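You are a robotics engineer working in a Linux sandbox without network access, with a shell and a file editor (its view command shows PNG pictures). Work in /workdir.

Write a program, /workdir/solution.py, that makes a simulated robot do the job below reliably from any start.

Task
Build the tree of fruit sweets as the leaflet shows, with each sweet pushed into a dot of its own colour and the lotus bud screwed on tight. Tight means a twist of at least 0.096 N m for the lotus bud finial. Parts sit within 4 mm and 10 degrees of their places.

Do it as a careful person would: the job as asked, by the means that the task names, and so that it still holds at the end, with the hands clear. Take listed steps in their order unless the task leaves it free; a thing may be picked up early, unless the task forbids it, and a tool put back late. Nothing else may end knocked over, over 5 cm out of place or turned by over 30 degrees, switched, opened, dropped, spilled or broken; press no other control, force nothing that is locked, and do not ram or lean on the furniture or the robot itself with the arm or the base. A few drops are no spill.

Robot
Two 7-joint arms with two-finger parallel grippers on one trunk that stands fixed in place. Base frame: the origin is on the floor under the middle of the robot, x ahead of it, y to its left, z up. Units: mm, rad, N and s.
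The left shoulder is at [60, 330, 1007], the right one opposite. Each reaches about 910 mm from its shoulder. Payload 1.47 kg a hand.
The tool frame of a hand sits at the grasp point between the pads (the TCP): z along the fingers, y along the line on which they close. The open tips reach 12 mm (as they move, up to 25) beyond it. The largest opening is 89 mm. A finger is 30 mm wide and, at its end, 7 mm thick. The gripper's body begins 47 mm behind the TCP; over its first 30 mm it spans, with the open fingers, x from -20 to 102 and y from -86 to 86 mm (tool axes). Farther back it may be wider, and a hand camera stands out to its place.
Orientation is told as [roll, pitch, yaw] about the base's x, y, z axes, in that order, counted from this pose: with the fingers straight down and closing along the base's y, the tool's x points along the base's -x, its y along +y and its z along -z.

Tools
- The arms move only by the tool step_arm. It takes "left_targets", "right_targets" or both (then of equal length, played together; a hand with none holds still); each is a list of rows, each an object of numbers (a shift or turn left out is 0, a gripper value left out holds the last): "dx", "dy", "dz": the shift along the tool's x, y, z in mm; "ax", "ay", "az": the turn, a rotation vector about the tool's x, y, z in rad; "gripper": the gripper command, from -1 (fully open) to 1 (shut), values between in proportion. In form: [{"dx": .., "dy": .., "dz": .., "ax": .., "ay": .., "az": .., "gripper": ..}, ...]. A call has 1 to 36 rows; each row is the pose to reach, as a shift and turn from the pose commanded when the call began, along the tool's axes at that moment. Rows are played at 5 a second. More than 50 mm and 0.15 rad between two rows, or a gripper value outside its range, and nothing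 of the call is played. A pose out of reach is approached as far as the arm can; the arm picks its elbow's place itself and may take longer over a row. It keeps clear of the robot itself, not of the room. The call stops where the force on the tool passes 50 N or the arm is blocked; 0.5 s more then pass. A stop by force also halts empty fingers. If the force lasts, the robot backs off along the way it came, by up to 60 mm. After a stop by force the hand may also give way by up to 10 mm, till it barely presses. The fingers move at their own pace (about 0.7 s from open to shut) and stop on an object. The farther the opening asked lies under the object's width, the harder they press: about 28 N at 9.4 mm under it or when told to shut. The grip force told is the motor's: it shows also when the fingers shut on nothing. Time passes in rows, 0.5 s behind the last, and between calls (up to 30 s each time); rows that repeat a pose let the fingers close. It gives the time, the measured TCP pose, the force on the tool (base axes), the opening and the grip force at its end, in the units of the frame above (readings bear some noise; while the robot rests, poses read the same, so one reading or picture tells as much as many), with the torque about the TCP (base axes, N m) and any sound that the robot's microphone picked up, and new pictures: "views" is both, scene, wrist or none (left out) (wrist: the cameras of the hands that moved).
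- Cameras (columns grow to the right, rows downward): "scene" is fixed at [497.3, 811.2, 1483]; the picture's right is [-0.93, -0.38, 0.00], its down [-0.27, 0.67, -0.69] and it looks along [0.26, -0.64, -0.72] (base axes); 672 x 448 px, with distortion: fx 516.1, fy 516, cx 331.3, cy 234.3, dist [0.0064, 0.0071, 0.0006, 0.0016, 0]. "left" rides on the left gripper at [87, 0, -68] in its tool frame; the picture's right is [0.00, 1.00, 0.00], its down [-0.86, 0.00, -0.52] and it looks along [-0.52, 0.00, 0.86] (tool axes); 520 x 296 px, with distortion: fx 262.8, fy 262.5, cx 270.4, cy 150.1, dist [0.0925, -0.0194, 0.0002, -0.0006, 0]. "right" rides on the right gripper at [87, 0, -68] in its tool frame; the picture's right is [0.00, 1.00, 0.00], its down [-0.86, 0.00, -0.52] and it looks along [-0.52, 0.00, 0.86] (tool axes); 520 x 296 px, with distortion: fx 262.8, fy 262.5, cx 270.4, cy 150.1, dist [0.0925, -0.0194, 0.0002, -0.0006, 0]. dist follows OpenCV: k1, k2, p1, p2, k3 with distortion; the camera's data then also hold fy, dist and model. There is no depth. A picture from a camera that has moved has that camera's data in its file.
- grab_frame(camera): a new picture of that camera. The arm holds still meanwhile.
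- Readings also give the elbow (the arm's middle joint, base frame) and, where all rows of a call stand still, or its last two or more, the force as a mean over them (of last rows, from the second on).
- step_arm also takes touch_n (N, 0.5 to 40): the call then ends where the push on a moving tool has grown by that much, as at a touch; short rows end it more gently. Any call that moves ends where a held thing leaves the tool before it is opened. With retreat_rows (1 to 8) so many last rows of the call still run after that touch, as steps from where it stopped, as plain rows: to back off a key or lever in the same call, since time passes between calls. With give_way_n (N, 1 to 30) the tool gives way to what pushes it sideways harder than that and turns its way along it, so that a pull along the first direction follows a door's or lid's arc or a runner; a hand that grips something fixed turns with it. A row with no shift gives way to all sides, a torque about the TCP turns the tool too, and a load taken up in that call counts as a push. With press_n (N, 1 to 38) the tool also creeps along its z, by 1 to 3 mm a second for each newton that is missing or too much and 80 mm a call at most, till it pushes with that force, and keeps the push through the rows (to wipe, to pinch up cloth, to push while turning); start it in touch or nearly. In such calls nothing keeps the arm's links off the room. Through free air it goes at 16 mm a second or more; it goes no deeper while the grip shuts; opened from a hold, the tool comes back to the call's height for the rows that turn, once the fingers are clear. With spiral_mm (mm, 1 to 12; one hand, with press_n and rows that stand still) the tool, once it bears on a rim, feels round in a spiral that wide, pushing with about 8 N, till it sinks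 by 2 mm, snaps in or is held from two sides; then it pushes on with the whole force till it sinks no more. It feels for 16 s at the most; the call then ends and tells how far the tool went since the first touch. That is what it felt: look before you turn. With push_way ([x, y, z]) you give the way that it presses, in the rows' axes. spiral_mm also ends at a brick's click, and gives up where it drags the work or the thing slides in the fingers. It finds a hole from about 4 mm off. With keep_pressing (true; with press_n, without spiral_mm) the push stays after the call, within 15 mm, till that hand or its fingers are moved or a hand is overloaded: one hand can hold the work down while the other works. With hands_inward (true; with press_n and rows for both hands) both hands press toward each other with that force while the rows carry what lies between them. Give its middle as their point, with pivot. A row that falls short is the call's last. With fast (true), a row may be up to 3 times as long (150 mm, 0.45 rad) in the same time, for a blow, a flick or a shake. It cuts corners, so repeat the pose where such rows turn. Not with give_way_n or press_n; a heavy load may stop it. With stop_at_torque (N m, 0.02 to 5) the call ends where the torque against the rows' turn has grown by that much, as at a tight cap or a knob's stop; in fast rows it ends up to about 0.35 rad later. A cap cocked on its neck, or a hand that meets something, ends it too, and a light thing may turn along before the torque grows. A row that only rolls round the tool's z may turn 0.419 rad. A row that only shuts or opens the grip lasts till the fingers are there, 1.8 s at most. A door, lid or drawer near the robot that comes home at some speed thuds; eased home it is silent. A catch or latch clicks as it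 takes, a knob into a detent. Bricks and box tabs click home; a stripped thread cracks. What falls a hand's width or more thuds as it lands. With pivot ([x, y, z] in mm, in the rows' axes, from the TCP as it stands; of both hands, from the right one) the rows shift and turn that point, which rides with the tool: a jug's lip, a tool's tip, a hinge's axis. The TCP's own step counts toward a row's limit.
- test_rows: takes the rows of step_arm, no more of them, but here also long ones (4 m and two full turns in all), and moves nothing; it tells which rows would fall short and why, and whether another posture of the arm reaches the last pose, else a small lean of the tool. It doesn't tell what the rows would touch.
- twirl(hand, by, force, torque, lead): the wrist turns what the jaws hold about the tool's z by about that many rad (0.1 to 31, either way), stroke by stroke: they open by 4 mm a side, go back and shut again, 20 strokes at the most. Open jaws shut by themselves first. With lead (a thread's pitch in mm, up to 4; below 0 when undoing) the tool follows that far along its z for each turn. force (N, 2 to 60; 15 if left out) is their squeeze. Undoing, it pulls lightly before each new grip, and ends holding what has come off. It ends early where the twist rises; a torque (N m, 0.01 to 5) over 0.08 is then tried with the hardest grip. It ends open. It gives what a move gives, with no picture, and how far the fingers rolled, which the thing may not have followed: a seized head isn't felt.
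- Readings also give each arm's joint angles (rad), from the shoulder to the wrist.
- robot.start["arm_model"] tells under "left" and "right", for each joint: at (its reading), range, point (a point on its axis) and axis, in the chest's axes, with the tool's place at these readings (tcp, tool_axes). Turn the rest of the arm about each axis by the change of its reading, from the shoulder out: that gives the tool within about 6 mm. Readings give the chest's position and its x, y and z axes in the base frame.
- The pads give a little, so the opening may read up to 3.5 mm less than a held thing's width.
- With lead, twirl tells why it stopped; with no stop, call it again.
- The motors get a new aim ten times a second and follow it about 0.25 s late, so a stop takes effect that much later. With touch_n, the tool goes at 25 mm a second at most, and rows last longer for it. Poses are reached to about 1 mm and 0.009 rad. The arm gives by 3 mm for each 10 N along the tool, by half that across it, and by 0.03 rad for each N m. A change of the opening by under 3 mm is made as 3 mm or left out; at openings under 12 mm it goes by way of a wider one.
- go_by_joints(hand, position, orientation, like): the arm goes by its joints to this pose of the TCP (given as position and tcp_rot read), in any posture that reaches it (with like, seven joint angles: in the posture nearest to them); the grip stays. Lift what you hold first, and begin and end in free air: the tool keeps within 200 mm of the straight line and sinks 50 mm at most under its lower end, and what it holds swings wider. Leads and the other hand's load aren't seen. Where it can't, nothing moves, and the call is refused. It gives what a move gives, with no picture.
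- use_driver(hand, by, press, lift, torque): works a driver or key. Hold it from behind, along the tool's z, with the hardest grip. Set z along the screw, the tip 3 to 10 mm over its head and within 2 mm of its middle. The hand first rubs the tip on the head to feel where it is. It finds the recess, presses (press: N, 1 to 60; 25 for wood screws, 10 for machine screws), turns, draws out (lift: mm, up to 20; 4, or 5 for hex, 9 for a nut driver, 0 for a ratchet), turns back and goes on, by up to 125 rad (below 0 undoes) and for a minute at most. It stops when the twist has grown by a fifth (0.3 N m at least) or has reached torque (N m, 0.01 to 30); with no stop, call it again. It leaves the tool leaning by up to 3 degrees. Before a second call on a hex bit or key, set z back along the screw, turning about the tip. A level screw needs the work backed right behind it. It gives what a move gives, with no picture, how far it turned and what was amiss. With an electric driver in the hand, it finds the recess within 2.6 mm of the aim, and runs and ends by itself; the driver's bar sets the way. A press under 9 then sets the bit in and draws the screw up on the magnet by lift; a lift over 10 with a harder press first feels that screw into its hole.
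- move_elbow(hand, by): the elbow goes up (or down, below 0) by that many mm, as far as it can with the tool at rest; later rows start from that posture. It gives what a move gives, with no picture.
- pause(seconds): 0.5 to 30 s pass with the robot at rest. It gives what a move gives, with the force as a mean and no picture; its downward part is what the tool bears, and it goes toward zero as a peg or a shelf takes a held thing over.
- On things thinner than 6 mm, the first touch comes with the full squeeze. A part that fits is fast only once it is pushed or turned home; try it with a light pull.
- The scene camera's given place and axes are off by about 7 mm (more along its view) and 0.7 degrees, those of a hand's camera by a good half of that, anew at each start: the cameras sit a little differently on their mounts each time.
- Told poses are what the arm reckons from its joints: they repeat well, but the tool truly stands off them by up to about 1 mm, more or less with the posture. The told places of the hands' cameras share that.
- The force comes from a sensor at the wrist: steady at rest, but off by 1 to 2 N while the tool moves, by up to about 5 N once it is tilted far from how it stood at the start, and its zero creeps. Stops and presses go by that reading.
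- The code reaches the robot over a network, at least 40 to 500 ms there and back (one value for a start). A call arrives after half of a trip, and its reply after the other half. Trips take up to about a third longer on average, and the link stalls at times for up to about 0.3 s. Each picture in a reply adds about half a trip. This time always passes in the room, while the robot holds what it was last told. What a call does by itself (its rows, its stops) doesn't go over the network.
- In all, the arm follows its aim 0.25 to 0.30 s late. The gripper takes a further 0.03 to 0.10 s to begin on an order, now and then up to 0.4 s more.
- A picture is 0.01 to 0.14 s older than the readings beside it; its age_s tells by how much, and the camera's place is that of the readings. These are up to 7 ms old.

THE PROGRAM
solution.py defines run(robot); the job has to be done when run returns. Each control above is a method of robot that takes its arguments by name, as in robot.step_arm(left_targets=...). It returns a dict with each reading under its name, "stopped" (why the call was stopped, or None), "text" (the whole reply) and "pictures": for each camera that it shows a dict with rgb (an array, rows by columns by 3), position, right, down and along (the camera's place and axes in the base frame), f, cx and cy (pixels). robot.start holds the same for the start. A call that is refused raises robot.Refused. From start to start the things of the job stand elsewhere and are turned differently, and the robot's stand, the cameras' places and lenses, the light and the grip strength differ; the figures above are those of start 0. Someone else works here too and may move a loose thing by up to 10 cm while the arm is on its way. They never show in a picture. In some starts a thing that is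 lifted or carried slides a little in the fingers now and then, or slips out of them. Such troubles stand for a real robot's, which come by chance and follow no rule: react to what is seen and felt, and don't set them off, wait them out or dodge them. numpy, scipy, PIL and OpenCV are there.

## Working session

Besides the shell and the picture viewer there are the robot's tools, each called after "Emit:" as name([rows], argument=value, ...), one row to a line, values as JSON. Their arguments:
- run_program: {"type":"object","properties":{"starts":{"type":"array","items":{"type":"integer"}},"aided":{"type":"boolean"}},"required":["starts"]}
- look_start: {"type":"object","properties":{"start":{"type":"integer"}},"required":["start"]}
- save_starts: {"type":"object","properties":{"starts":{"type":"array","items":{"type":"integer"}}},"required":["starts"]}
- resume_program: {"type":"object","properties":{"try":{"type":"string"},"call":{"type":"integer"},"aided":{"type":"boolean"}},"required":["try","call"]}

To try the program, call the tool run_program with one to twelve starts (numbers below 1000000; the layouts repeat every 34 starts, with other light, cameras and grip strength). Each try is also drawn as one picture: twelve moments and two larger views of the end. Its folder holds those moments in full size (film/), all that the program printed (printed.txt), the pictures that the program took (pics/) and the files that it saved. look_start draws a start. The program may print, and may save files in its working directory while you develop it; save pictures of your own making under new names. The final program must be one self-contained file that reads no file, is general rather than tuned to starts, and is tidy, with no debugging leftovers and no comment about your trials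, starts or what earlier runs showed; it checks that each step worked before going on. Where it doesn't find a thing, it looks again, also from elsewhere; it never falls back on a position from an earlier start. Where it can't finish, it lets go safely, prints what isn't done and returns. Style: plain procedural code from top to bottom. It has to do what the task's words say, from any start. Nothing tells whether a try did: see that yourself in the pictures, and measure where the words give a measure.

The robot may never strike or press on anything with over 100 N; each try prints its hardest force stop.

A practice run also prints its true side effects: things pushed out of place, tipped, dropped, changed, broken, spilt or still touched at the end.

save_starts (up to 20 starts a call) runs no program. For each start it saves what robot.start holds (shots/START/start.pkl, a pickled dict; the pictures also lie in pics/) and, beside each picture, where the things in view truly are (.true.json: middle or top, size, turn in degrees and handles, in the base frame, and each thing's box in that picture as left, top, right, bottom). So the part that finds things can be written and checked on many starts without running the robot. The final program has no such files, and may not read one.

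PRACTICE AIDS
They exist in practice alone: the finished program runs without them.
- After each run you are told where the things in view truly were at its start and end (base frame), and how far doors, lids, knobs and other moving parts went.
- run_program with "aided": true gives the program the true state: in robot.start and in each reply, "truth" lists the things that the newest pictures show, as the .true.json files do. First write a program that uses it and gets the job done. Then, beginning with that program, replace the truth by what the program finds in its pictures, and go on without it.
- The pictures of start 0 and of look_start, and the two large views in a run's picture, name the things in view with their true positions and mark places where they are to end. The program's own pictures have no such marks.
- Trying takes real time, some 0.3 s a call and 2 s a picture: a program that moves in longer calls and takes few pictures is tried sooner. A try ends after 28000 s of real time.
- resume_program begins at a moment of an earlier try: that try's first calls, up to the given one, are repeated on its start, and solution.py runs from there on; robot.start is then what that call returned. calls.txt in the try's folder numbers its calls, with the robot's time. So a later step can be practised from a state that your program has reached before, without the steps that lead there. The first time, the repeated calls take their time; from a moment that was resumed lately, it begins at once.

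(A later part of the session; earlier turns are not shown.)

Emit:
run_program(starts=[0,1,2,3,4,5,6,7,8,9,10,11], aided=true)

```text
start 0: the program ran to its end; ended at 119 s after 75 calls; force stops 0; side effects: none; picture: runs/011_start0/film.png
truly, at the start (base frame, mm): gold pedestal middle [762.0, 177.0, 752.0], turned -78.0 degrees; large leaf tier middle [779.0, 398.0, 756.0], turned -90.0 degrees; mango sweet middle [623.0, -17.0, 751.0], turned -88.0 degrees; chilli sweet middle [668.0, -60.0, 754.0], turned -88.0 degrees; mango sweet middle [581.0, -107.0, 751.0], turned -88.0 degrees; chilli sweet middle [625.0, -105.0, 754.0], turned -88.0 degrees; mango sweet middle [579.0, -19.0, 751.0], turned -88.0 degrees; chilli sweet middle [671.0, -148.0, 754.0], turned -88.0 degrees; medium leaf tier middle [808.0, -13.0, 757.0], turned -101.0 degrees; orange sweet middle [622.0, 27.0, 746.0], turned -88.0 degrees; mangosteen sweet middle [667.0, -16.0, 747.0], turned -88.0 degrees; orange sweet middle [627.0, -149.0, 746.0], turned -88.0 degrees; mangosteen sweet middle [580.0, -63.0, 747.0], turned -88.0 degrees; orange sweet middle [666.0, 28.0, 746.0], turned -88.0 degrees; mangosteen sweet middle [583.0, -151.0, 747.0], turned -88.0 degrees; small leaf tier middle [589.0, 361.0, 756.0], turned -95.0 degrees
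truly, at the end (base frame, mm): gold pedestal middle [766.0, 191.0, 752.0], turned -67.0 degrees; large leaf tier middle [779.0, 398.0, 756.0], turned -90.0 degrees; mango sweet middle [623.0, -17.0, 751.0], turned -88.0 degrees; chilli sweet middle [668.0, -60.0, 754.0], turned -88.0 degrees; mango sweet middle [581.0, -107.0, 751.0], turned -88.0 degrees; chilli sweet middle [625.0, -105.0, 754.0], turned -88.0 degrees; mango sweet middle [579.0, -19.0, 751.0], turned -88.0 degrees; chilli sweet middle [671.0, -148.0, 754.0], turned -88.0 degrees; medium leaf tier middle [808.0, -13.0, 757.0], turned -101.0 degrees; orange sweet middle [622.0, 27.0, 746.0], turned -88.0 degrees; mangosteen sweet middle [667.0, -16.0, 747.0], turned -88.0 degrees; orange sweet middle [627.0, -149.0, 746.0], turned -88.0 degrees; mangosteen sweet middle [580.0, -63.0, 747.0], turned -88.0 degrees; orange sweet middle [666.0, 28.0, 746.0], turned -88.0 degrees; mangosteen sweet middle [583.0, -151.0, 747.0], turned -88.0 degrees; small leaf tier middle [589.0, 361.0, 756.0], turned -95.0 degrees
65.8 182.8 800.7] [  0.2   9.  170.8] F [-0.5, -2.5, -0.1] T -0.11 w 17.3 27.4  
  #54 88.4 l 4 [764.4 184.3 801. ] [  0.    8.6 171. ] F [-0.5, -0.9, -12.0] T 0.0 w 17.3 27.8  
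  #55 89.5 l 2 [765.5 184.5 802.1] [  0.1   8.8 171.1] F [-0.2, 0.3, -13.0] T -0.01 w 17.3 27.9  
  #56 92.0 l 1 [766.6 183.9 801.3] [  0.1   9.1 171.1] F [0.0, 0.4, -0.3] T -0.01 w 38.0 0.0  
  #57 93.5 l 4 [766.1 183.8 863.3] [  0.1   9.1 171.1] F [0.0, 0.3, -0.3] T -0.01 w 38.0 0.0  
  #58 94.7 l 2 [764.1 184.5 855.4] [  0.1   9.1 171.1] F [-0.1, 0.2, -0.2] T 0.0 w 38.0 0.0  
> see_pedestal left real 217
> see_closely left pedestal real 217
  #59 look left
  = True [766.  186.2 720. ] 21.0 err [ 1.  -0.8] 0.0 foot 720.0
  = True [766.  186.2 720. ] 22.0 err [ 1.  -0.8] 1.0 foot 720.0
  #60 96.5 l 3 [766.  186.2 833.3] [ -0.2   9.4 171.7] F [0.0, 0.0, -0.1] T 0.01 w 38.0 0.1  
  #61 98.8 l 8 [767.  186.3 800.4] [  0.1   9.  172.2] F [-0.1, 0.1, -0.2] T 0.0 w 38.0 0.2 touch 
  #62 100.0 l 1 [766.5 184.3 800.4] [  0.2   9.  172. ] F [-0.4, -2.4, -0.3] T -0.12 w 17.3 28.0  
  #63 101.5 l 4 [764.4 187.3 800.6] [ -0.1   8.9 171.9] F [-0.3, 0.1, -13.2] T 0.0 w 17.3 28.2  
  #64 102.6 l 2 [765.5 186.1 802. ] [  0.    9.  171.9] F [-0.1, 0.2, -13.0] T 0.0 w 17.3 27.6  
  #65 105.1 l 1 [766.4 186.  801.2] [  0.    9.3 171.9] F [0.0, 0.1, 0.0] T 0.0 w 38.0 0.1  
  #66 106.6 l 4 [766.  186.  863.4] [  0.    9.2 171.9] F [-0.1, 0.2, -0.4] T 0.0 w 38.0 0.0  
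  #67 107.7 l 2 [764.2 187.6 855.8] [  0.    9.2 171.9] F [-0.1, 0.2, 0.0] T 0.0 w 38.0 0.1  
> see_pedestal left real 250
> see_closely left pedestal real 250
  #68 look left
  = True [765.9 188.2 720. ] 21.9 err [ 0.9 -0.8] -0.1 foot 720.0
  = True [765.9 188.2 720. ] 23.0 err [ 0.9 -0.8] 1.0 foot 720.0
  #69 109.5 l 3 [767.  188.3 833.1] [  0.    9.2 173.1] F [0.0, -0.2, 0.0] T 0.01 w 38.0 0.0  
  #70 111.8 l 8 [766.2 188.1 800.2] [  0.    9.2 173.1] F [0.0, 0.1, -0.1] T 0.0 w 38.0 0.0 touch 
  #71 113.1 l 1 [766.1 186.4 800.1] [  0.1   9.2 172.8] F [-0.1, -2.2, 0.0] T -0.13 w 17.3 27.8  
  #72 114.6 l 4 [765.2 189.9 800.9] [  0.    8.8 173.2] F [0.3, 0.5, -12.7] T -0.01 w 17.3 28.2  
  #73 115.7 l 2 [766.2 188.5 802.9] [  0.    9.  173.1] F [0.1, 0.2, -13.0] T 0.0 w 17.3 27.5  
  #74 117.5 l 1 [766.4 188.6 803.2] [  0.1   9.  173.1] F [0.0, 0.3, -0.3] T 0.0 w 38.0 0.0  
  #75 119.0 l 4 [766.8 188.1 863.7] [  0.2   9.  173.1] F [0.1, 0.3, -0.3] T 0.0 w 38.0 0.1  
Not done: the pedestal does not get to its place
real 276.70841932296753

start 1: the program ran to its end; ended at 127 s after 75 calls; force stops 0; side effects: none; picture: runs/011_start1/film.png
truly, at the start (base frame, mm): gold pedestal middle [747.0, 145.0, 752.0], turned -119.0 degrees; large leaf tier middle [795.0, 374.0, 756.0], turned -83.0 degrees; mango sweet middle [618.0, -97.0, 751.0], turned -94.0 degrees; chilli sweet middle [659.0, -143.0, 754.0], turned -94.0 degrees; mango sweet middle [568.0, -182.0, 751.0], turned -94.0 degrees; chilli sweet middle [612.0, -184.0, 754.0], turned -94.0 degrees; mango sweet middle [574.0, -94.0, 751.0], turned -94.0 degrees; chilli sweet middle [653.0, -231.0, 754.0], turned -94.0 degrees; medium leaf tier middle [852.0, -58.0, 757.0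], turned -89.0 degrees; orange sweet middle [620.0, -53.0, 746.0], turned -94.0 degrees; mangosteen sweet middle [661.0, -100.0, 747.0], turned -94.0 degrees; orange sweet middle [609.0, -228.0, 746.0], turned -94.0 degrees; mangosteen sweet middle [571.0, -138.0, 747.0], turned -94.0 degrees; orange sweet middle [664.0, -56.0, 746.0], turned -94.0 degrees; mangosteen sweet middle [565.0, -226.0, 747.0], turned -94.0 degrees; small leaf tier middle [617.0, 318.0, 756.0], turned -90.0 degrees
truly, at the end (base frame, mm): gold pedestal middle [748.0, 125.0, 752.0], turned -123.0 degrees; large leaf tier middle [795.0, 374.0, 756.0], turned -83.0 degrees; mango sweet middle [618.0, -97.0, 751.0], turned -94.0 degrees; mango sweet middle [568.0, -182.0, 751.0], turned -94.0 degrees; chilli sweet middle [612.0, -184.0, 754.0], turned -94.0 degrees; mango sweet middle [574.0, -94.0, 751.0], turned -94.0 degrees; chilli sweet middle [653.0, -231.0, 754.0], turned -94.0 degrees; medium leaf tier middle [852.0, -58.0, 757.0], turned -89.0 degrees; orange sweet middle [620.0, -53.0, 746.0], turned -94.0 degrees; mangosteen sweet middle [661.0, -100.0, 747.0], turned -94.0 degrees; orange sweet middle [609.0, -228.0, 746.0], turned -94.0 degrees; mangosteen sweet middle [571.0, -138.0, 747.0], turned -94.0 degrees; orange sweet middle [664.0, -56.0, 746.0], turned -94.0 degrees; mangosteen sweet middle [565.0, -226.0, 747.0], turned -94.0 degrees; small leaf tier middle [617.0, 318.0, 756.0], turned -90.0 degrees; rose apple sweet middle [656.0, -187.0, 749.0], turned -94.0 degrees
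7 800.1] [  0.1   9.3 178.2] F [-0.3, 2.7, 0.1] T 0.1 w 17.2 27.3  
  #54 95.5 l 4 [747.5 133.3 802.6] [  0.1   9.  178.1] F [0.0, -0.3, -12.6] T 0.01 w 17.2 28.0  
  #55 96.6 l 2 [748.4 133.7 801.1] [  0.1   9.  178.1] F [-0.1, -0.1, -12.9] T 0.0 w 17.2 28.2  
  #56 98.7 l 1 [748.9 133.6 801. ] [  0.1   9.1 178.1] F [-0.2, -0.1, -0.1] T 0.0 w 37.9 0.0  
  #57 100.3 l 4 [748.3 133.8 862.3] [  0.1   9.1 178.1] F [0.0, -0.2, -0.2] T 0.01 w 37.9 0.1  
  #58 101.5 l 2 [747.6 133.5 854.7] [  0.1   9.1 178.1] F [0.0, -0.1, 0.0] T 0.01 w 37.9 0.0  
> see_pedestal left real 237
> see_closely left pedestal real 237
  #59 look left
  = True [748.2 131.1 720. ] -31.9 err [0.2 0.1] 0.1 foot 720.0
  = True [748.2 131.1 720. ] -32.0 err [0.2 0.1] 0.0 foot 720.0
  #60 103.4 l 3 [748.8 131.2 833.5] [  0.1   9.1 178.1] F [-0.1, -0.1, -0.1] T 0.01 w 37.9 0.1  
  #61 105.8 l 8 [748.9 131.  800. ] [ -0.1   9.5 177.6] F [-0.1, -0.2, 0.0] T 0.01 w 37.9 0.0 touch 
  #62 107.2 l 1 [748.9 133.6 800.4] [ -0.3   9.4 177.8] F [-0.9, 2.6, 0.4] T 0.07 w 17.2 28.2  
  #63 108.8 l 4 [748.  131.  801.9] [ -0.2   8.7 177.8] F [0.1, -0.2, -12.7] T 0.01 w 17.2 27.6  
  #64 109.9 l 2 [748.8 131.2 801.4] [ -0.2   8.8 177.8] F [0.1, 0.0, -12.6] T 0.01 w 17.2 28.2  
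  #65 112.1 l 1 [749.9 131.2 800.9] [ -0.1   9.1 177.9] F [0.0, -0.3, -0.1] T 0.01 w 37.9 0.1  
  #66 113.7 l 4 [748.7 131.4 862.6] [  0.4   9.1 177.9] F [0.0, -0.2, -0.1] T 0.01 w 37.9 0.1  
  #67 115.0 l 2 [748.2 130.8 855.8] [ -0.1   8.9 177.9] F [-0.1, -0.2, -0.2] T 0.01 w 37.9 0.1  
> see_pedestal left real 271
> see_closely left pedestal real 271
  #68 look left
  = True [748.3 128.9 720. ] -32.2 err [0.3 0.9] -0.2 foot 720.0
  = True [748.3 128.9 720. ] -33.0 err [0.3 0.9] -1.0 foot 720.0
  #69 116.9 l 3 [748.4 129.  833. ] [ -0.1   8.9 177.3] F [0.0, -0.1, -0.1] T 0.01 w 37.9 0.1  
  #70 119.3 l 8 [749.1 129.2 800.4] [ -0.1   9.  176.9] F [0.0, -0.2, -0.1] T 0.01 w 37.9 0.0 touch 
  #71 120.5 l 1 [748.9 131.1 800. ] [ -0.4   9.4 177.1] F [-0.8, 2.5, 0.1] T 0.12 w 17.2 28.2  
  #72 122.0 l 4 [747.6 127.5 801.9] [ -0.4   9.2 176.7] F [0.2, -0.1, -12.7] T 0.01 w 17.2 28.2  
  #73 123.2 l 2 [748.7 129.2 801.3] [  0.3   9.2 176.9] F [0.1, -0.2, -12.6] T 0.01 w 17.2 27.6  
  #74 125.4 l 1 [749.4 128.1 800.4] [  0.3   9.3 176.9] F [0.1, -0.3, -0.1] T 0.01 w 37.9 0.0  
  #75 127.0 l 4 [748.3 128.8 863.1] [  0.3   9.3 176.9] F [0.1, -0.1, 0.0] T 0.01 w 37.9 0.0  
Not done: the pedestal does not get to its place
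real 296.5688202381134

start 2: the program ran to its end; ended at 128 s after 75 calls; force stops 0; side effects: none; picture: runs/011_start2/film.png
truly, at the start (base frame, mm): gold pedestal middle [743.0, 161.0, 752.0], turned -69.0 degrees; large leaf tier middle [783.0, 395.0, 756.0], turned -87.0 degrees; mango sweet middle [633.0, -61.0, 751.0], turned -94.0 degrees; chilli sweet middle [674.0, -108.0, 754.0], turned -94.0 degrees; mango sweet middle [583.0, -145.0, 751.0], turned -94.0 degrees; chilli sweet middle [627.0, -149.0, 754.0], turned -94.0 degrees; mango sweet middle [589.0, -58.0, 751.0], turned -94.0 degrees; chilli sweet middle [667.0, -196.0, 754.0], turned -94.0 degrees; medium leaf tier middle [827.0, -52.0, 757.0], turned -88.0 degrees; orange sweet middle [637.0, -17.0, 746.0], turned -94.0 degrees; mangosteen sweet middle [677.0, -64.0, 747.0], turned -94.0 degrees; orange sweet middle [623.0, -193.0, 746.0], turned -94.0 degrees; mangosteen sweet middle [586.0, -102.0, 747.0], turned -94.0 degrees; orange sweet middle [681.0, -21.0, 746.0], turned -94.0 degrees; mangosteen sweet middle [579.0, -189.0, 747.0], turned -94.0 degrees; small leaf tier middle [587.0, 334.0, 756.0], turned -84.0 degrees
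truly, at the end (base frame, mm): gold pedestal middle [744.0, 175.0, 752.0], turned -60.0 degrees; large leaf tier middle [783.0, 395.0, 756.0], turned -87.0 degrees; mango sweet middle [633.0, -61.0, 751.0], turned -94.0 degrees; chilli sweet middle [674.0, -108.0, 754.0], turned -94.0 degrees; mango sweet middle [583.0, -145.0, 751.0], turned -94.0 degrees; chilli sweet middle [627.0, -149.0, 754.0], turned -94.0 degrees; mango sweet middle [589.0, -58.0, 751.0], turned -94.0 degrees; chilli sweet middle [667.0, -196.0, 754.0], turned -94.0 degrees; medium leaf tier middle [827.0, -52.0, 757.0], turned -88.0 degrees; orange sweet middle [637.0, -17.0, 746.0], turned -94.0 degrees; mangosteen sweet middle [677.0, -64.0, 747.0], turned -94.0 degrees; orange sweet middle [623.0, -193.0, 746.0], turned -94.0 degrees; mangosteen sweet middle [586.0, -102.0, 747.0], turned -94.0 degrees; orange sweet middle [681.0, -21.0, 746.0], turned -94.0 degrees; mangosteen sweet middle [579.0, -189.0, 747.0], turned -94.0 degrees; small leaf tier middle [587.0, 334.0, 756.0], turned -84.0 degrees
2.5 166.6 799.6] [  0.3   4.7 176.6] F [0.4, -2.7, 0.8] T -0.09 w 17.2 27.8  
  #54 95.6 l 4 [742.1 170.2 801. ] [  0.2   4.4 176.9] F [0.6, -0.1, -12.2] T 0.0 w 17.2 27.8  
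  #55 96.8 l 2 [742.2 169.  800.5] [  0.2   4.4 176.9] F [0.5, 0.0, -12.2] T 0.01 w 17.2 27.3  
  #56 98.8 l 1 [742.8 168.4 800.1] [  0.2   4.6 176.8] F [1.0, -0.4, 0.4] T 0.01 w 38.0 0.1  
  #57 100.6 l 4 [742.9 168.6 862.2] [ -0.5   4.7 176.7] F [0.7, -0.1, -0.1] T 0.0 w 38.0 0.1  
  #58 102.0 l 2 [742.2 169.7 854.3] [  0.2   4.4 176.8] F [0.5, 0.0, 1.0] T 0.0 w 38.0 0.0  
> see_pedestal left real 238
> see_closely left pedestal real 238
  #59 look left
  = True [742.7 171.  720. ] 26.9 err [-0.3  1. ] -0.1 foot 720.0
  = True [742.7 171.  720. ] 29.0 err [-0.3  1. ] 2.0 foot 720.0
  #60 104.0 l 3 [742.8 171.5 832. ] [ -0.1   4.7 179. ] F [0.6, -0.5, 0.8] T 0.01 w 38.0 0.0  
  #61 106.5 l 8 [742.8 170.5 798.9] [  0.2   4.3 179. ] F [0.1, 0.2, 0.6] T -0.01 w 38.0 0.0 touch 
  #62 107.9 l 1 [742.7 169.  799.4] [  0.3   4.4 178.8] F [0.9, -2.5, 0.8] T -0.09 w 17.7 27.8  
  #63 109.5 l 4 [741.6 172.  800.2] [  0.    4.4 179.2] F [0.6, -0.2, -11.8] T 0.01 w 17.2 28.2  
  #64 110.7 l 2 [742.3 170.9 801.7] [  0.1   4.6 179.2] F [0.7, -0.3, -11.8] T 0.01 w 17.2 27.5  
  #65 112.4 l 1 [742.2 171.  802. ] [  0.1   4.9 179.2] F [0.1, 0.0, 0.6] T 0.0 w 38.0 0.0  
  #66 114.0 l 4 [743.2 170.9 862.2] [  0.1   4.7 179.2] F [0.5, 0.1, 0.6] T 0.0 w 38.0 0.1  
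  #67 115.3 l 2 [741.1 172.3 854.6] [  0.1   4.7 179.2] F [0.6, -0.4, 1.0] T 0.01 w 38.0 0.0  
> see_pedestal left real 273
> see_closely left pedestal real 273
  #68 look left
  = True [743.3 173.2 720. ] 29.2 err [-0.7  1.2] 0.2 foot 720.0
  = True [743.3 173.2 720. ] 30.0 err [-0.7  1.2] 1.0 foot 720.0
  #69 117.4 l 3 [743.3 173.  832.7] [  -0.2    4.5 -180. ] F [0.5, -0.2, 0.7] T 0.0 w 38.0 0.0  
  #70 119.9 l 8 [743.6 172.8 798.9] [  -0.2    4.5 -180. ] F [0.2, -0.3, 0.8] T 0.0 w 38.0 0.0 touch 
  #71 121.1 l 1 [743.6 171.2 799.3] [ -0.1   4.5 179.8] F [0.9, -3.3, 0.9] T -0.06 w 17.2 28.8  
  #72 122.7 l 4 [742.8 174.4 801. ] [   0.     4.4 -180. ] F [0.6, -0.2, -12.1] T 0.0 w 17.2 27.6  
  #73 123.9 l 2 [743.1 174.  800.4] [  0.    4.5 180. ] F [0.2, -0.3, -12.2] T 0.0 w 17.2 27.6  
  #74 126.4 l 1 [743.8 173.4 799.9] [  0.    4.5 180. ] F [0.1, 0.0, 0.5] T 0.01 w 38.0 0.1  
  #75 128.0 l 4 [743.8 173.2 861.2] [  0.    4.5 180. ] F [0.9, -0.3, 0.6] T 0.0 w 38.0 0.0  
Not done: the pedestal does not get to its place
real 304.34895753860474

start 3: the program ran to its end; ended at 121 s after 82 calls; force stops 0; side effects: none; picture: runs/011_start3/film.png
truly, at the start (base frame, mm): gold pedestal middle [723.0, 166.0, 752.0], turned -88.0 degrees; large leaf tier middle [788.0, 405.0, 757.0], turned -98.0 degrees; mango sweet middle [605.0, -67.0, 751.0], turned -86.0 degrees; chilli sweet middle [651.0, -108.0, 754.0], turned -86.0 degrees; mango sweet middle [566.0, -158.0, 751.0], turned -86.0 degrees; chilli sweet middle [610.0, -155.0, 754.0], turned -86.0 degrees; mango sweet middle [561.0, -70.0, 751.0], turned -86.0 degrees; chilli sweet middle [657.0, -196.0, 754.0], turned -86.0 degrees; medium leaf tier middle [844.0, -70.0,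 757.0], turned -108.0 degrees; orange sweet middle [602.0, -23.0, 746.0], turned -86.0 degrees; mangosteen sweet middle [648.0, -64.0, 747.0], turned -86.0 degrees; orange sweet middle [613.0, -199.0, 746.0], turned -86.0 degrees; mangosteen sweet middle [564.0, -114.0, 747.0], turned -86.0 degrees; orange sweet middle [645.0, -20.0, 746.0], turned -86.0 degrees; mangosteen sweet middle [569.0, -201.0, 747.0], turned -86.0 degrees; small leaf tier middle [596.0, 320.0, 756.0], turned -101.0 degrees
truly, at the end (base frame, mm): gold pedestal middle [732.0, 190.0, 752.0], turned -78.0 degrees; large leaf tier middle [788.0, 405.0, 757.0], turned -98.0 degrees; mango sweet middle [605.0, -67.0, 751.0], turned -86.0 degrees; chilli sweet middle [651.0, -108.0, 754.0], turned -86.0 degrees; mango sweet middle [566.0, -158.0, 751.0], turned -86.0 degrees; chilli sweet middle [610.0, -155.0, 754.0], turned -86.0 degrees; mango sweet middle [561.0, -70.0, 751.0], turned -86.0 degrees; chilli sweet middle [657.0, -196.0, 754.0], turned -86.0 degrees; medium leaf tier middle [844.0, -70.0, 757.0], turned -108.0 degrees; orange sweet middle [602.0, -23.0, 746.0], turned -86.0 degrees; mangosteen sweet middle [648.0, -64.0, 747.0], turned -86.0 degrees; orange sweet middle [613.0, -199.0, 746.0], turned -86.0 degrees; mangosteen sweet middle [564.0, -114.0, 747.0], turned -86.0 degrees; orange sweet middle [645.0, -20.0, 746.0], turned -86.0 degrees; mangosteen sweet middle [569.0, -201.0, 747.0], turned -86.0 degrees; small leaf tier middle [596.0, 320.0, 756.0], turned -101.0 degrees
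29.4 179.  799.1] [  0.    0.  159.7] F [-1.5, -2.9, 0.5] T -0.09 w 17.2 22.8  
  #61 93.7 l 4 [728.7 180.7 799. ] [  0.3  -0.5 160. ] F [0.6, -2.6, -7.5] T -0.02 w 17.2 23.0  
  #62 94.8 l 2 [728.7 180.8 799. ] [  0.3  -0.5 160. ] F [0.4, -2.6, -7.8] T -0.06 w 17.2 22.9  
  #63 96.2 l 1 [728.8 180.8 799.1] [  0.3  -0.5 160. ] F [-0.3, 0.0, 0.3] T 0.0 w 38.0 0.0  
  #64 97.6 l 4 [730.8 182.2 861.2] [  0.1   0.  160. ] F [0.1, -0.1, 0.2] T -0.01 w 38.0 0.2  
  #65 98.7 l 2 [728.6 180.8 853.2] [ -0.4  -0.3 160. ] F [-0.1, 0.1, 0.2] T -0.01 w 38.0 0.1  
> see_pedestal left real 240
> see_closely left pedestal real 240
  #66 look left
  = True [729.7 184.1 720. ] 10.0 err [0.7 1.1] -0.0 foot 720.0
  = True [729.7 184.1 720. ] 11.0 err [0.7 1.1] 1.0 foot 720.0
  #67 100.2 l 3 [729.6 184.1 831.4] [  0.   -0.1 161.1] F [0.0, 0.0, 0.4] T -0.01 w 38.0 0.1  
  #68 102.5 l 8 [729.7 184.1 798. ] [  0.   -0.1 161. ] F [0.0, -0.1, 0.4] T 0.0 w 38.0 0.1 touch 
  #69 103.7 l 1 [728.6 180.8 798.1] [  0.1   0.1 160.7] F [-2.1, -3.2, 0.6] T -0.09 w 17.2 22.8  
  #70 105.1 l 4 [728.9 185.5 799.4] [  0.   -0.1 161.1] F [-0.4, 0.0, -12.4] T -0.02 w 17.2 23.0  
  #71 106.2 l 2 [729.2 184.7 800.5] [  0.    0.  161.1] F [-0.2, 0.0, -12.6] T -0.01 w 17.2 23.0  
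  #72 107.8 l 1 [728.9 184.6 800.9] [  0.    0.2 161. ] F [-0.3, -0.1, 0.2] T -0.01 w 38.0 0.0  
  #73 109.2 l 4 [728.9 183.9 860.9] [  0.    0.2 161. ] F [-0.1, 0.0, 0.3] T -0.01 w 38.0 0.0  
  #74 110.2 l 2 [729.  186.3 853.4] [  0.    0.2 161. ] F [-0.1, 0.0, 0.2] T 0.0 w 38.0 0.1  
> see_pedestal left real 268
> see_closely left pedestal real 268
  #75 look left
  = True [730.7 187.5 720. ] 11.1 err [0.7 0.5] 0.1 foot 720.0
  = True [730.7 187.5 720. ] 12.0 err [0.7 0.5] 1.0 foot 720.0
  #76 111.8 l 3 [730.9 187.4 831.2] [  0.    0.2 162. ] F [-0.2, -0.1, 0.1] T 0.0 w 38.0 0.2  
  #77 114.0 l 8 [730.8 187.4 798. ] [  0.    0.1 162. ] F [-0.2, 0.1, 0.1] T 0.0 w 38.0 0.0 touch 
  #78 115.2 l 1 [730.2 184.3 798.7] [ -0.2  -0.1 161.7] F [-0.3, -3.4, 0.2] T -0.19 w 17.2 23.1  
  #79 116.7 l 4 [729.5 188.7 799.5] [ -0.2  -0.4 162.2] F [0.2, 0.3, -12.0] T -0.01 w 17.2 23.2  
  #80 117.7 l 2 [730.8 188.  800.7] [ -0.2  -0.2 162.2] F [-0.2, 0.1, -12.5] T -0.01 w 17.2 22.6  
  #81 119.3 l 1 [731.2 187.7 801.2] [  0.   -0.3 162.1] F [-0.1, -0.1, 0.1] T 0.0 w 38.0 0.1  
  #82 120.8 l 4 [730.8 187.4 861. ] [  0.   -0.3 162.1] F [-0.1, 0.0, 0.1] T 0.0 w 38.0 0.0  
Not done: the pedestal does not get to its place
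real 294.572701215744

start 4: the program ran to its end; ended at 64 s after 35 calls; force stops 0; side effects: none; picture: runs/011_start4/film.png
truly, at the start (base frame, mm): gold pedestal middle [742.0, 151.0, 752.0], turned -93.0 degrees; large leaf tier middle [778.0, 362.0, 756.0], turned -94.0 degrees; mango sweet middle [604.0, -108.0, 751.0], turned -85.0 degrees; chilli sweet middle [651.0, -148.0, 754.0], turned -85.0 degrees; mango sweet middle [568.0, -200.0, 751.0], turned -85.0 degrees; chilli sweet middle [612.0, -195.0, 754.0], turned -85.0 degrees; mango sweet middle [560.0, -112.0, 751.0], turned -85.0 degrees; chilli sweet middle [660.0, -235.0, 754.0], turned -85.0 degrees; medium leaf tier middle [804.0, -48.0, 757.0], turned -97.0 degrees; orange sweet middle [599.0, -64.0, 746.0], turned -85.0 degrees; mangosteen sweet middle [647.0, -104.0, 747.0], turned -85.0 degrees; orange sweet middle [616.0, -239.0, 746.0], turned -85.0 degrees; mangosteen sweet middle [564.0, -156.0, 747.0], turned -85.0 degrees; orange sweet middle [643.0, -60.0, 746.0], turned -85.0 degrees; mangosteen sweet middle [572.0, -243.0, 747.0], turned -85.0 degrees; small leaf tier middle [600.0, 346.0, 756.0], turned -88.0 degrees
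truly, at the end (base frame, mm): gold pedestal middle [742.0, 151.0, 752.0], turned -93.0 degrees; large leaf tier middle [778.0, 362.0, 756.0], turned -94.0 degrees; chilli sweet middle [651.0, -148.0, 754.0], turned -85.0 degrees; mango sweet middle [568.0, -200.0, 751.0], turned -85.0 degrees; chilli sweet middle [660.0, -235.0, 754.0], turned -85.0 degrees; medium leaf tier middle [804.0, -48.0, 757.0], turned -97.0 degrees; mangosteen sweet middle [647.0, -104.0, 747.0], turned -85.0 degrees; orange sweet middle [616.0, -239.0, 746.0], turned -85.0 degrees; mangosteen sweet middle [572.0, -243.0, 747.0], turned -85.0 degrees; small leaf tier middle [600.0, 346.0, 756.0], turned -88.0 degrees; rose apple sweet middle [656.0, -191.0, 749.0], turned -85.0 degrees; lotus bud finial middle [600.0, 512.0, 744.0], turned -79.0 degrees; drying block middle [608.0, -152.0, 731.0], turned -85.0 degrees; utensil crock middle [1090.0, -310.0, 800.0], turned -90.0 degrees
 [777. 368. 720.  -0.]
> search medium tier real 15
  = [807.  -49.  720.   -0.1]
> search small tier real 16
  = [591.  329.  720.    0.2]
> search block real 16
  = [ 603.  -154.   720.     0.1]
> search bud real 17
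  = [600. 524. 720.   0.]
  #3 11.5 r 9 [ 521.6 -180.1  928.1] [   0.    28.3 -162. ] F [0.0, 0.0, 0.4] T 0.0 w 88.9 0.0  
  #4 look right
  #5 14.5 r 11 [ 601.6 -189.2  929.1] [  0.1   0.1 -93.5] F [0.0, -0.2, 0.1] T 0.01 w 88.9 0.1  
  #6 look right
  #7 17.2 r 9 [ 529.7 -499.9 1048.2] [  0.1   0.  -93.4] F [0.2, -0.1, 0.3] T 0.01 w 88.9 0.0  
  #8 20.0 r 0 [ 530.7 -500.  1047.4] [  0.2   0.  160.1] F [0.3, 0.0, 0.3] T 0.01 w 88.9 0.0  
  #9 22.0 l 6 [ 634.6  303.  1019.1] [  0.   28.7 177.4] F [0.1, 0.1, -0.6] T -0.01 w 88.9 0.1  
  #10 look left
  #11 25.1 l 12 [ 709.   333.3 1020.1] [ -0.1   0.  108.7] F [0.2, 0.0, -0.2] T 0.0 w 88.9 0.0  
  #12 look left
  #13 27.5 l 7 [ 529.7  499.7 1047.8] [ -0.1   0.1 108.8] F [0.3, 0.0, -0.2] T -0.01 w 88.9 0.1  
  #14 30.0 l 0 [ 530.   499.7 1046.8] [  -0.1    0.  -159.9] F [0.6, -0.2, -0.4] T 0.0 w 88.9 0.1  
  #15 32.8 r 11 [ 639.2 -109.7 1021.2] [   0.    28.6 -159.2] F [0.0, 0.2, 0.6] T -0.02 w 88.9 0.0  
  #16 look right
  #17 35.8 r 11 [ 685.1 -126.1 1020.2] [  0.1   0.3 -90.3] F [0.2, 0.2, 0.2] T 0.01 w 88.9 0.0  
  #18 look right
  #19 38.9 r 11 [ 529.3 -500.  1047.2] [  0.3   0.  -90.4] F [0.2, -0.1, 0.3] T 0.01 w 88.9 0.0  
  #20 41.8 r 0 [ 529.8 -500.  1047.1] [  0.2   0.1 159.9] F [0.3, 0.0, 0.1] T 0.01 w 88.9 0.0  
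  #21 44.7 l 11 [ 639.2  109.6 1020.7] [  0.1  28.5 159.2] F [-0.2, 0.0, -0.5] T 0.0 w 88.9 0.1  
  #22 look left
  #23 47.7 l 11 [ 684.7  126.3 1020.7] [ 0.   0.  90.3] F [-0.1, -0.3, -0.1] T -0.01 w 88.9 0.1  
  #24 look left
  #25 51.6 l 16 [ 638.3  496.2 1019.9] [   0.3   28.7 -163.7] F [0.1, 0.3, -0.7] T -0.01 w 88.9 0.0  
  #26 look left
  #27 55.0 l 12 [ 683.3  542.9 1019.8] [  0.   -0.2 127.2] F [0.5, -0.1, 0.0] T -0.01 w 88.9 0.1  
  #28 look left
  #29 56.9 l 5 [ 529.7  499.8 1046.5] [ -0.1   0.2 127.2] F [0.2, -0.1, -0.3] T 0.0 w 88.9 0.0  
  #30 59.0 l 0 [ 529.8  499.9 1047.1] [   0.     0.2 -160.2] F [0.4, 0.3, -0.6] T -0.01 w 88.9 0.0  
  #31 61.2 r 7 [ 634.9 -285.9 1021.5] [  -0.3   28.7 -175.6] F [-0.2, 0.3, 0.3] T -0.02 w 88.9 0.0  
  #32 look right
  #33 64.2 r 11 [ 708.9 -312.8 1020.1] [  -0.1    0.2 -107.1] F [0.7, 0.4, 0.6] T 0.0 w 88.9 0.0  
  #34 look right
  #35 look scene
Not done: the sweets in the block cannot be told apart
real 140.37341117858887

start 5: the program ran to its end; ended at 76 s after 35 calls; force stops 0; side effects: none; picture: runs/011_start5/film.png
truly, at the start (base frame, mm): gold pedestal middle [714.0, 140.0, 752.0], turned -54.0 degrees; large leaf tier middle [790.0, 363.0, 756.0], turned -91.0 degrees; mango sweet middle [617.0, -47.0, 751.0], turned -83.0 degrees; chilli sweet middle [666.0, -86.0, 754.0], turned -83.0 degrees; mango sweet middle [585.0, -140.0, 751.0], turned -83.0 degrees; chilli sweet middle [628.0, -135.0, 754.0], turned -83.0 degrees; mango sweet middle [574.0, -53.0, 751.0], turned -83.0 degrees; chilli sweet middle [678.0, -173.0, 754.0], turned -83.0 degrees; medium leaf tier middle [794.0, -120.0, 757.0], turned -84.0 degrees; orange sweet middle [612.0, -4.0, 746.0], turned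 -83.0 degrees; mangosteen sweet middle [661.0, -42.0, 747.0], turned -83.0 degrees; orange sweet middle [634.0, -178.0, 746.0], turned -83.0 degrees; mangosteen sweet middle [579.0, -97.0, 747.0], turned -83.0 degrees; orange sweet middle [655.0, 2.0, 746.0], turned -83.0 degrees; mangosteen sweet middle [590.0, -184.0, 747.0], turned -83.0 degrees; small leaf tier middle [601.0, 341.0, 756.0], turned -103.0 degrees
truly, at the end (base frame, mm): gold pedestal middle [714.0, 140.0, 752.0], turned -54.0 degrees; large leaf tier middle [790.0, 363.0, 756.0], turned -91.0 degrees; chilli sweet middle [666.0, -86.0, 754.0], turned -83.0 degrees; chilli sweet middle [678.0, -173.0, 754.0], turned -83.0 degrees; medium leaf tier middle [794.0, -120.0, 757.0], turned -84.0 degrees; mangosteen sweet middle [661.0, -42.0, 747.0], turned -83.0 degrees; orange sweet middle [634.0, -178.0, 746.0], turned -83.0 degrees; orange sweet middle [655.0, 2.0, 746.0], turned -83.0 degrees; mangosteen sweet middle [590.0, -184.0, 747.0], turned -83.0 degrees; small leaf tier middle [601.0, 341.0, 756.0], turned -103.0 degrees; rose apple sweet middle [672.0, -129.0, 749.0], turned -83.0 degrees; lotus bud finial middle [627.0, 495.0, 744.0], turned -69.0 degrees; drying block middle [623.0, -91.0, 731.0], turned -83.0 degrees; utensil crock middle [1090.0, -310.0, 800.0], turned -90.0 degrees
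. 371. 720.  -0.]
> search medium tier real 16
  = [ 795.  -118.   720.     0.1]
> search small tier real 17
  = [603.  341.  720.   -0.2]
> search block real 18
  = [ 633.  -106.   720.     0.1]
> search bud real 19
  = [627. 485. 720.   0.]
  #3 12.8 r 10 [ 553.3 -135.9  929.7] [   0.1   28.6 -158.5] F [-0.4, 0.0, 0.5] T -0.01 w 88.8 0.0  
  #4 look right
  #5 16.5 r 11 [ 632.6 -141.1  930. ] [  0.3   0.  -89.7] F [-0.6, 0.2, 0.2] T 0.01 w 88.8 0.0  
  #6 look right
  #7 19.9 r 10 [ 529.9 -500.2 1047.5] [  0.2  -0.1 -89.8] F [-0.5, 0.0, 0.2] T 0.01 w 88.8 0.0  
  #8 23.1 r 0 [ 530.5 -500.2 1046.8] [  0.1  -0.1 160.2] F [-0.4, -0.2, 0.0] T 0.0 w 88.8 0.0  
  #9 25.2 l 6 [ 635.8  303.8 1019.8] [ -0.2  28.6 177.4] F [0.4, 0.1, 0.0] T -0.02 w 88.8 0.1  
  #10 look left
  #11 29.2 l 12 [ 709.5  333.3 1019.7] [  0.2   0.  108.7] F [0.2, -0.1, 0.0] T 0.0 w 88.8 0.1  
  #12 look left
  #13 32.1 l 7 [ 529.6  499.7 1046.7] [ -0.1   0.  108.9] F [0.2, -0.2, -0.1] T 0.0 w 88.8 0.2  
  #14 34.9 l 0 [ 529.7  499.7 1046.5] [   0.1   -0.1 -160.1] F [0.2, -0.3, -0.2] T 0.0 w 88.8 0.1  
  #15 38.1 r 11 [ 640.7 -109.7 1020.9] [   0.2   28.8 -159. ] F [-0.2, 0.4, 0.8] T -0.03 w 88.8 0.0  
  #16 look right
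  #17 41.8 r 11 [ 685.4 -126.9 1019.6] [  0.    0.3 -90.7] F [-0.4, -0.1, 0.3] T 0.01 w 88.8 0.1  
  #18 look right
  #19 45.4 r 11 [ 529.6 -499.6 1047.3] [  0.1   0.1 -90.8] F [-0.5, 0.1, 0.3] T 0.0 w 88.8 0.0  
  #20 48.6 r 0 [ 529.8 -500.1 1047. ] [ -0.1   0.  160.1] F [-0.5, 0.0, 0.4] T 0.0 w 88.8 0.0  
  #21 51.8 l 11 [ 640.6  110.  1019.8] [ -0.2  28.7 159.3] F [0.1, -0.1, 0.0] T 0.0 w 88.8 0.0  
  #22 look left
  #23 55.6 l 12 [ 685.2  126.6 1019.7] [ 0.  -0.3 90.3] F [0.1, 0.1, 0.1] T 0.01 w 88.8 0.0  
  #24 look left
  #25 60.4 l 16 [ 638.3  496.8 1019.4] [   0.3   28.6 -163.8] F [0.3, 0.2, -0.2] T -0.01 w 88.8 0.1  
  #26 look left
  #27 64.0 l 11 [ 684.3  542.4 1020. ] [  0.2   0.  127.2] F [0.1, 0.0, -0.1] T 0.01 w 88.8 0.0  
  #28 look left
  #29 66.5 l 5 [ 529.7  500.6 1046.6] [ -0.1   0.2 127.4] F [-0.2, 0.2, -0.2] T 0.02 w 88.8 0.0  
  #30 68.9 l 0 [ 530.   499.7 1047. ] [   0.2    0.1 -160.1] F [0.0, -0.1, -0.3] T 0.0 w 88.8 0.0  
  #31 71.4 r 7 [ 635.  -285.8 1019.7] [   0.2   28.7 -175.5] F [-0.5, 0.4, 0.3] T -0.03 w 88.8 0.1  
  #32 look right
  #33 75.1 r 11 [ 710.3 -313.  1019.7] [   0.1   -0.1 -106.9] F [-0.5, 0.2, 0.2] T 0.0 w 88.8 0.1  
  #34 look right
  #35 look scene
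Not done: the sweets in the block cannot be told apart
real 160.67443466186523

start 6: the program ran to its end; ended at 582 s after 352 calls; force stops 0; side effects: none; picture: runs/011_start6/film.png
truly, at the start (base frame, mm): gold pedestal middle [745.0, 166.0, 752.0], turned -91.0 degrees; large leaf tier middle [794.0, 403.0, 757.0], turned -101.0 degrees; mango sweet middle [605.0, -83.0, 751.0], turned -87.0 degrees; chilli sweet middle [652.0, -124.0, 754.0], turned -87.0 degrees; mango sweet middle [566.0, -173.0, 751.0], turned -87.0 degrees; chilli sweet middle [610.0, -171.0, 754.0], turned -87.0 degrees; mango sweet middle [561.0, -85.0, 751.0], turned -87.0 degrees; chilli sweet middle [656.0, -212.0, 754.0], turned -87.0 degrees; medium leaf tier middle [785.0, -111.0, 757.0], turned -99.0 degrees; orange sweet middle [603.0, -39.0, 746.0], turned -87.0 degrees; mangosteen sweet middle [649.0, -81.0, 747.0], turned -87.0 degrees; orange sweet middle [612.0, -215.0, 746.0], turned -87.0 degrees; mangosteen sweet middle [564.0, -129.0, 747.0], turned -87.0 degrees; orange sweet middle [647.0, -37.0, 746.0], turned -87.0 degrees; mangosteen sweet middle [568.0, -217.0, 747.0], turned -87.0 degrees; small leaf tier middle [593.0, 335.0, 756.0], turned -75.0 degrees
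truly, at the end (base frame, mm): gold pedestal middle [584.0, 107.0, 752.0], turned -84.0 degrees; large leaf tier middle [585.0, 108.0, 808.0], turned -84.0 degrees; mango sweet middle [537.0, 174.0, 796.0], turned -112.0 degrees; chilli sweet middle [503.0, 99.0, 799.0], turned -54.0 degrees; mango sweet middle [552.0, 33.0, 796.0], turned -111.0 degrees; chilli sweet middle [618.0, 182.0, 799.0], turned -78.0 degrees; mango sweet middle [667.0, 116.0, 796.0], turned -33.0 degrees; chilli sweet middle [633.0, 42.0, 799.0], turned -67.0 degrees; medium leaf tier middle [585.0, 108.0, 868.0], turned -85.0 degrees; orange sweet middle [628.0, 138.0, 851.0], turned -48.0 degrees; mangosteen sweet middle [580.0, 161.0, 852.0], turned -96.0 degrees; orange sweet middle [537.0, 130.0, 851.0], turned -81.0 degrees; mangosteen sweet middle [541.0, 78.0, 852.0], turned -62.0 degrees; small leaf tier middle [584.0, 108.0, 928.0], turned -85.0 degrees; rose apple sweet middle [654.0, -168.0, 749.0], turned -87.0 degrees; rose apple sweet middle [559.0, -41.0, 749.0], turned -87.0 degrees
.1    0.  -159.1] F [0.3, -1.1, 0.5] T 0.0 w 88.8 0.2  
  #326 524.9 r 0 [ 530.5 -500.4 1047.6] [ -0.1   0.  160.2] F [0.1, -1.3, 0.7] T 0.0 w 88.8 0.1  
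  #327 529.3 l 19 [555.6 -39.2 831.1] [  0.2   0.3 143.3] F [0.0, -0.4, 0.0] T 0.0 w 32.8 0.1  
> see_closely left block real 1502
  #328 look left
> search block real 1504
  #329 533.4 l 14 [ 635.1  303.2 1020.7] [  0.   28.3 177.3] F [0.3, -0.2, -0.2] T 0.0 w 88.8 0.1  
  #330 look left
  #331 536.5 l 11 [ 708.9  332.6 1019.4] [  0.2   0.1 108.4] F [0.4, -0.1, -0.4] T 0.0 w 88.8 0.2  
  #332 look left
  #333 538.9 l 7 [ 529.7  499.4 1047.2] [ -0.2   0.  108.6] F [0.3, -0.3, 0.1] T -0.01 w 88.8 0.1  
  #334 541.5 l 0 [ 530.1  499.7 1047. ] [  -0.1    0.  -159.9] F [0.3, -0.3, -0.1] T -0.01 w 88.8 0.1  
  #335 544.5 r 11 [ 640.5 -109.8 1018.3] [  -0.1   28.5 -159.4] F [0.9, -0.7, 1.0] T 0.08 w 88.8 0.0  
  #336 look right
  = [ 606.  -124.   720.     0.1]
  = False [ 606. -124.  720.] 2.9 err None
  #337 548.7 r 11 [ 529.3 -500.  1046.9] [   0.1    0.1 -159.2] F [0.4, -0.9, 1.0] T 0.0 w 88.8 0.1  
  #338 550.3 r 0 [ 529.9 -500.1 1047.3] [  0.2   0.1 159.9] F [0.4, -0.9, 0.8] T 0.0 w 88.8 0.1  
  #339 554.8 l 19 [555.4 -38.8 829.4] [  0.    0.  143.3] F [0.4, -0.2, -0.4] T 0.0 w 32.5 0.1  
> see_closely left block real 1578
  #340 look left
> search block real 1580
  #341 559.5 l 14 [ 635.2  303.5 1020.3] [  0.2  28.8 177.4] F [0.4, -0.6, 0.1] T 0.03 w 88.8 0.0  
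  #342 look left
  #343 562.7 l 11 [ 708.5  333.  1019.7] [  0.2   0.  108.7] F [0.4, -0.5, -0.2] T -0.01 w 88.8 0.0  
  #344 look left
  #345 565.9 l 7 [ 529.5  500.9 1046.9] [ -0.1  -0.1 108.7] F [0.5, -0.3, -0.1] T -0.01 w 88.8 0.1  
  #346 568.5 l 0 [ 530.2  500.4 1047. ] [   0.    -0.1 -160.2] F [0.5, -0.3, -0.2] T -0.01 w 88.8 0.1  
  #347 571.3 r 11 [ 639.4 -109.6 1020.6] [  -0.4   28.5 -159.4] F [0.5, -0.6, 1.0] T 0.06 w 88.8 0.0  
  #348 look right
  = [ 609.  -124.   720.     0.1]
  = False [ 609. -124.  720.] 2.9 err None
  #349 575.4 r 11 [ 530.5 -501.  1046.6] [  -0.1    0.1 -159.2] F [0.4, -0.7, 0.8] T 0.0 w 88.8 0.1  
  #350 577.0 r 0 [ 530.1 -499.7 1047. ] [ -0.1   0.  160.2] F [0.4, -1.0, 0.8] T 0.0 w 88.8 0.1  
  #351 581.6 l 19 [561.5 -38.2 828.7] [  0.1   0.2 143.7] F [0.4, -0.4, -0.3] T -0.01 w 32.8 0.1  
> see_closely left block real 1654
  #352 look left
> search block real 1655
  = [552.  -37.  720.    3.2]
  = False [552. -37. 720.] 185.1 err None
Not done: the block cannot be made out from close by
real 1654.913009405136

start 7: the program ran to its end; ended at 137 s after 82 calls; force stops 0; side effects: none; picture: runs/011_start7/film.png
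truly, at the start (base frame, mm): gold pedestal middle [753.0, 176.0, 752.0], turned -87.0 degrees; large leaf tier middle [795.0, 387.0, 756.0], turned -93.0 degrees; mango sweet middle [600.0, -73.0, 751.0], turned -93.0 degrees; chilli sweet middle [642.0, -119.0, 754.0], turned -93.0 degrees; mango sweet middle [552.0, -159.0, 751.0], turned -93.0 degrees; chilli sweet middle [596.0, -161.0, 754.0], turned -93.0 degrees; mango sweet middle [556.0, -71.0, 751.0], turned -93.0 degrees; chilli sweet middle [638.0, -206.0, 754.0], turned -93.0 degrees; medium leaf tier middle [812.0, -41.0, 757.0], turned -96.0 degrees; orange sweet middle [602.0, -29.0, 746.0], turned -93.0 degrees; mangosteen sweet middle [644.0, -75.0, 747.0], turned -93.0 degrees; orange sweet middle [594.0, -204.0, 746.0], turned -93.0 degrees; mangosteen sweet middle [554.0, -115.0, 747.0], turned -93.0 degrees; orange sweet middle [646.0, -31.0, 746.0], turned -93.0 degrees; mangosteen sweet middle [550.0, -202.0, 747.0], turned -93.0 degrees; small leaf tier middle [593.0, 328.0, 756.0], turned -106.0 degrees
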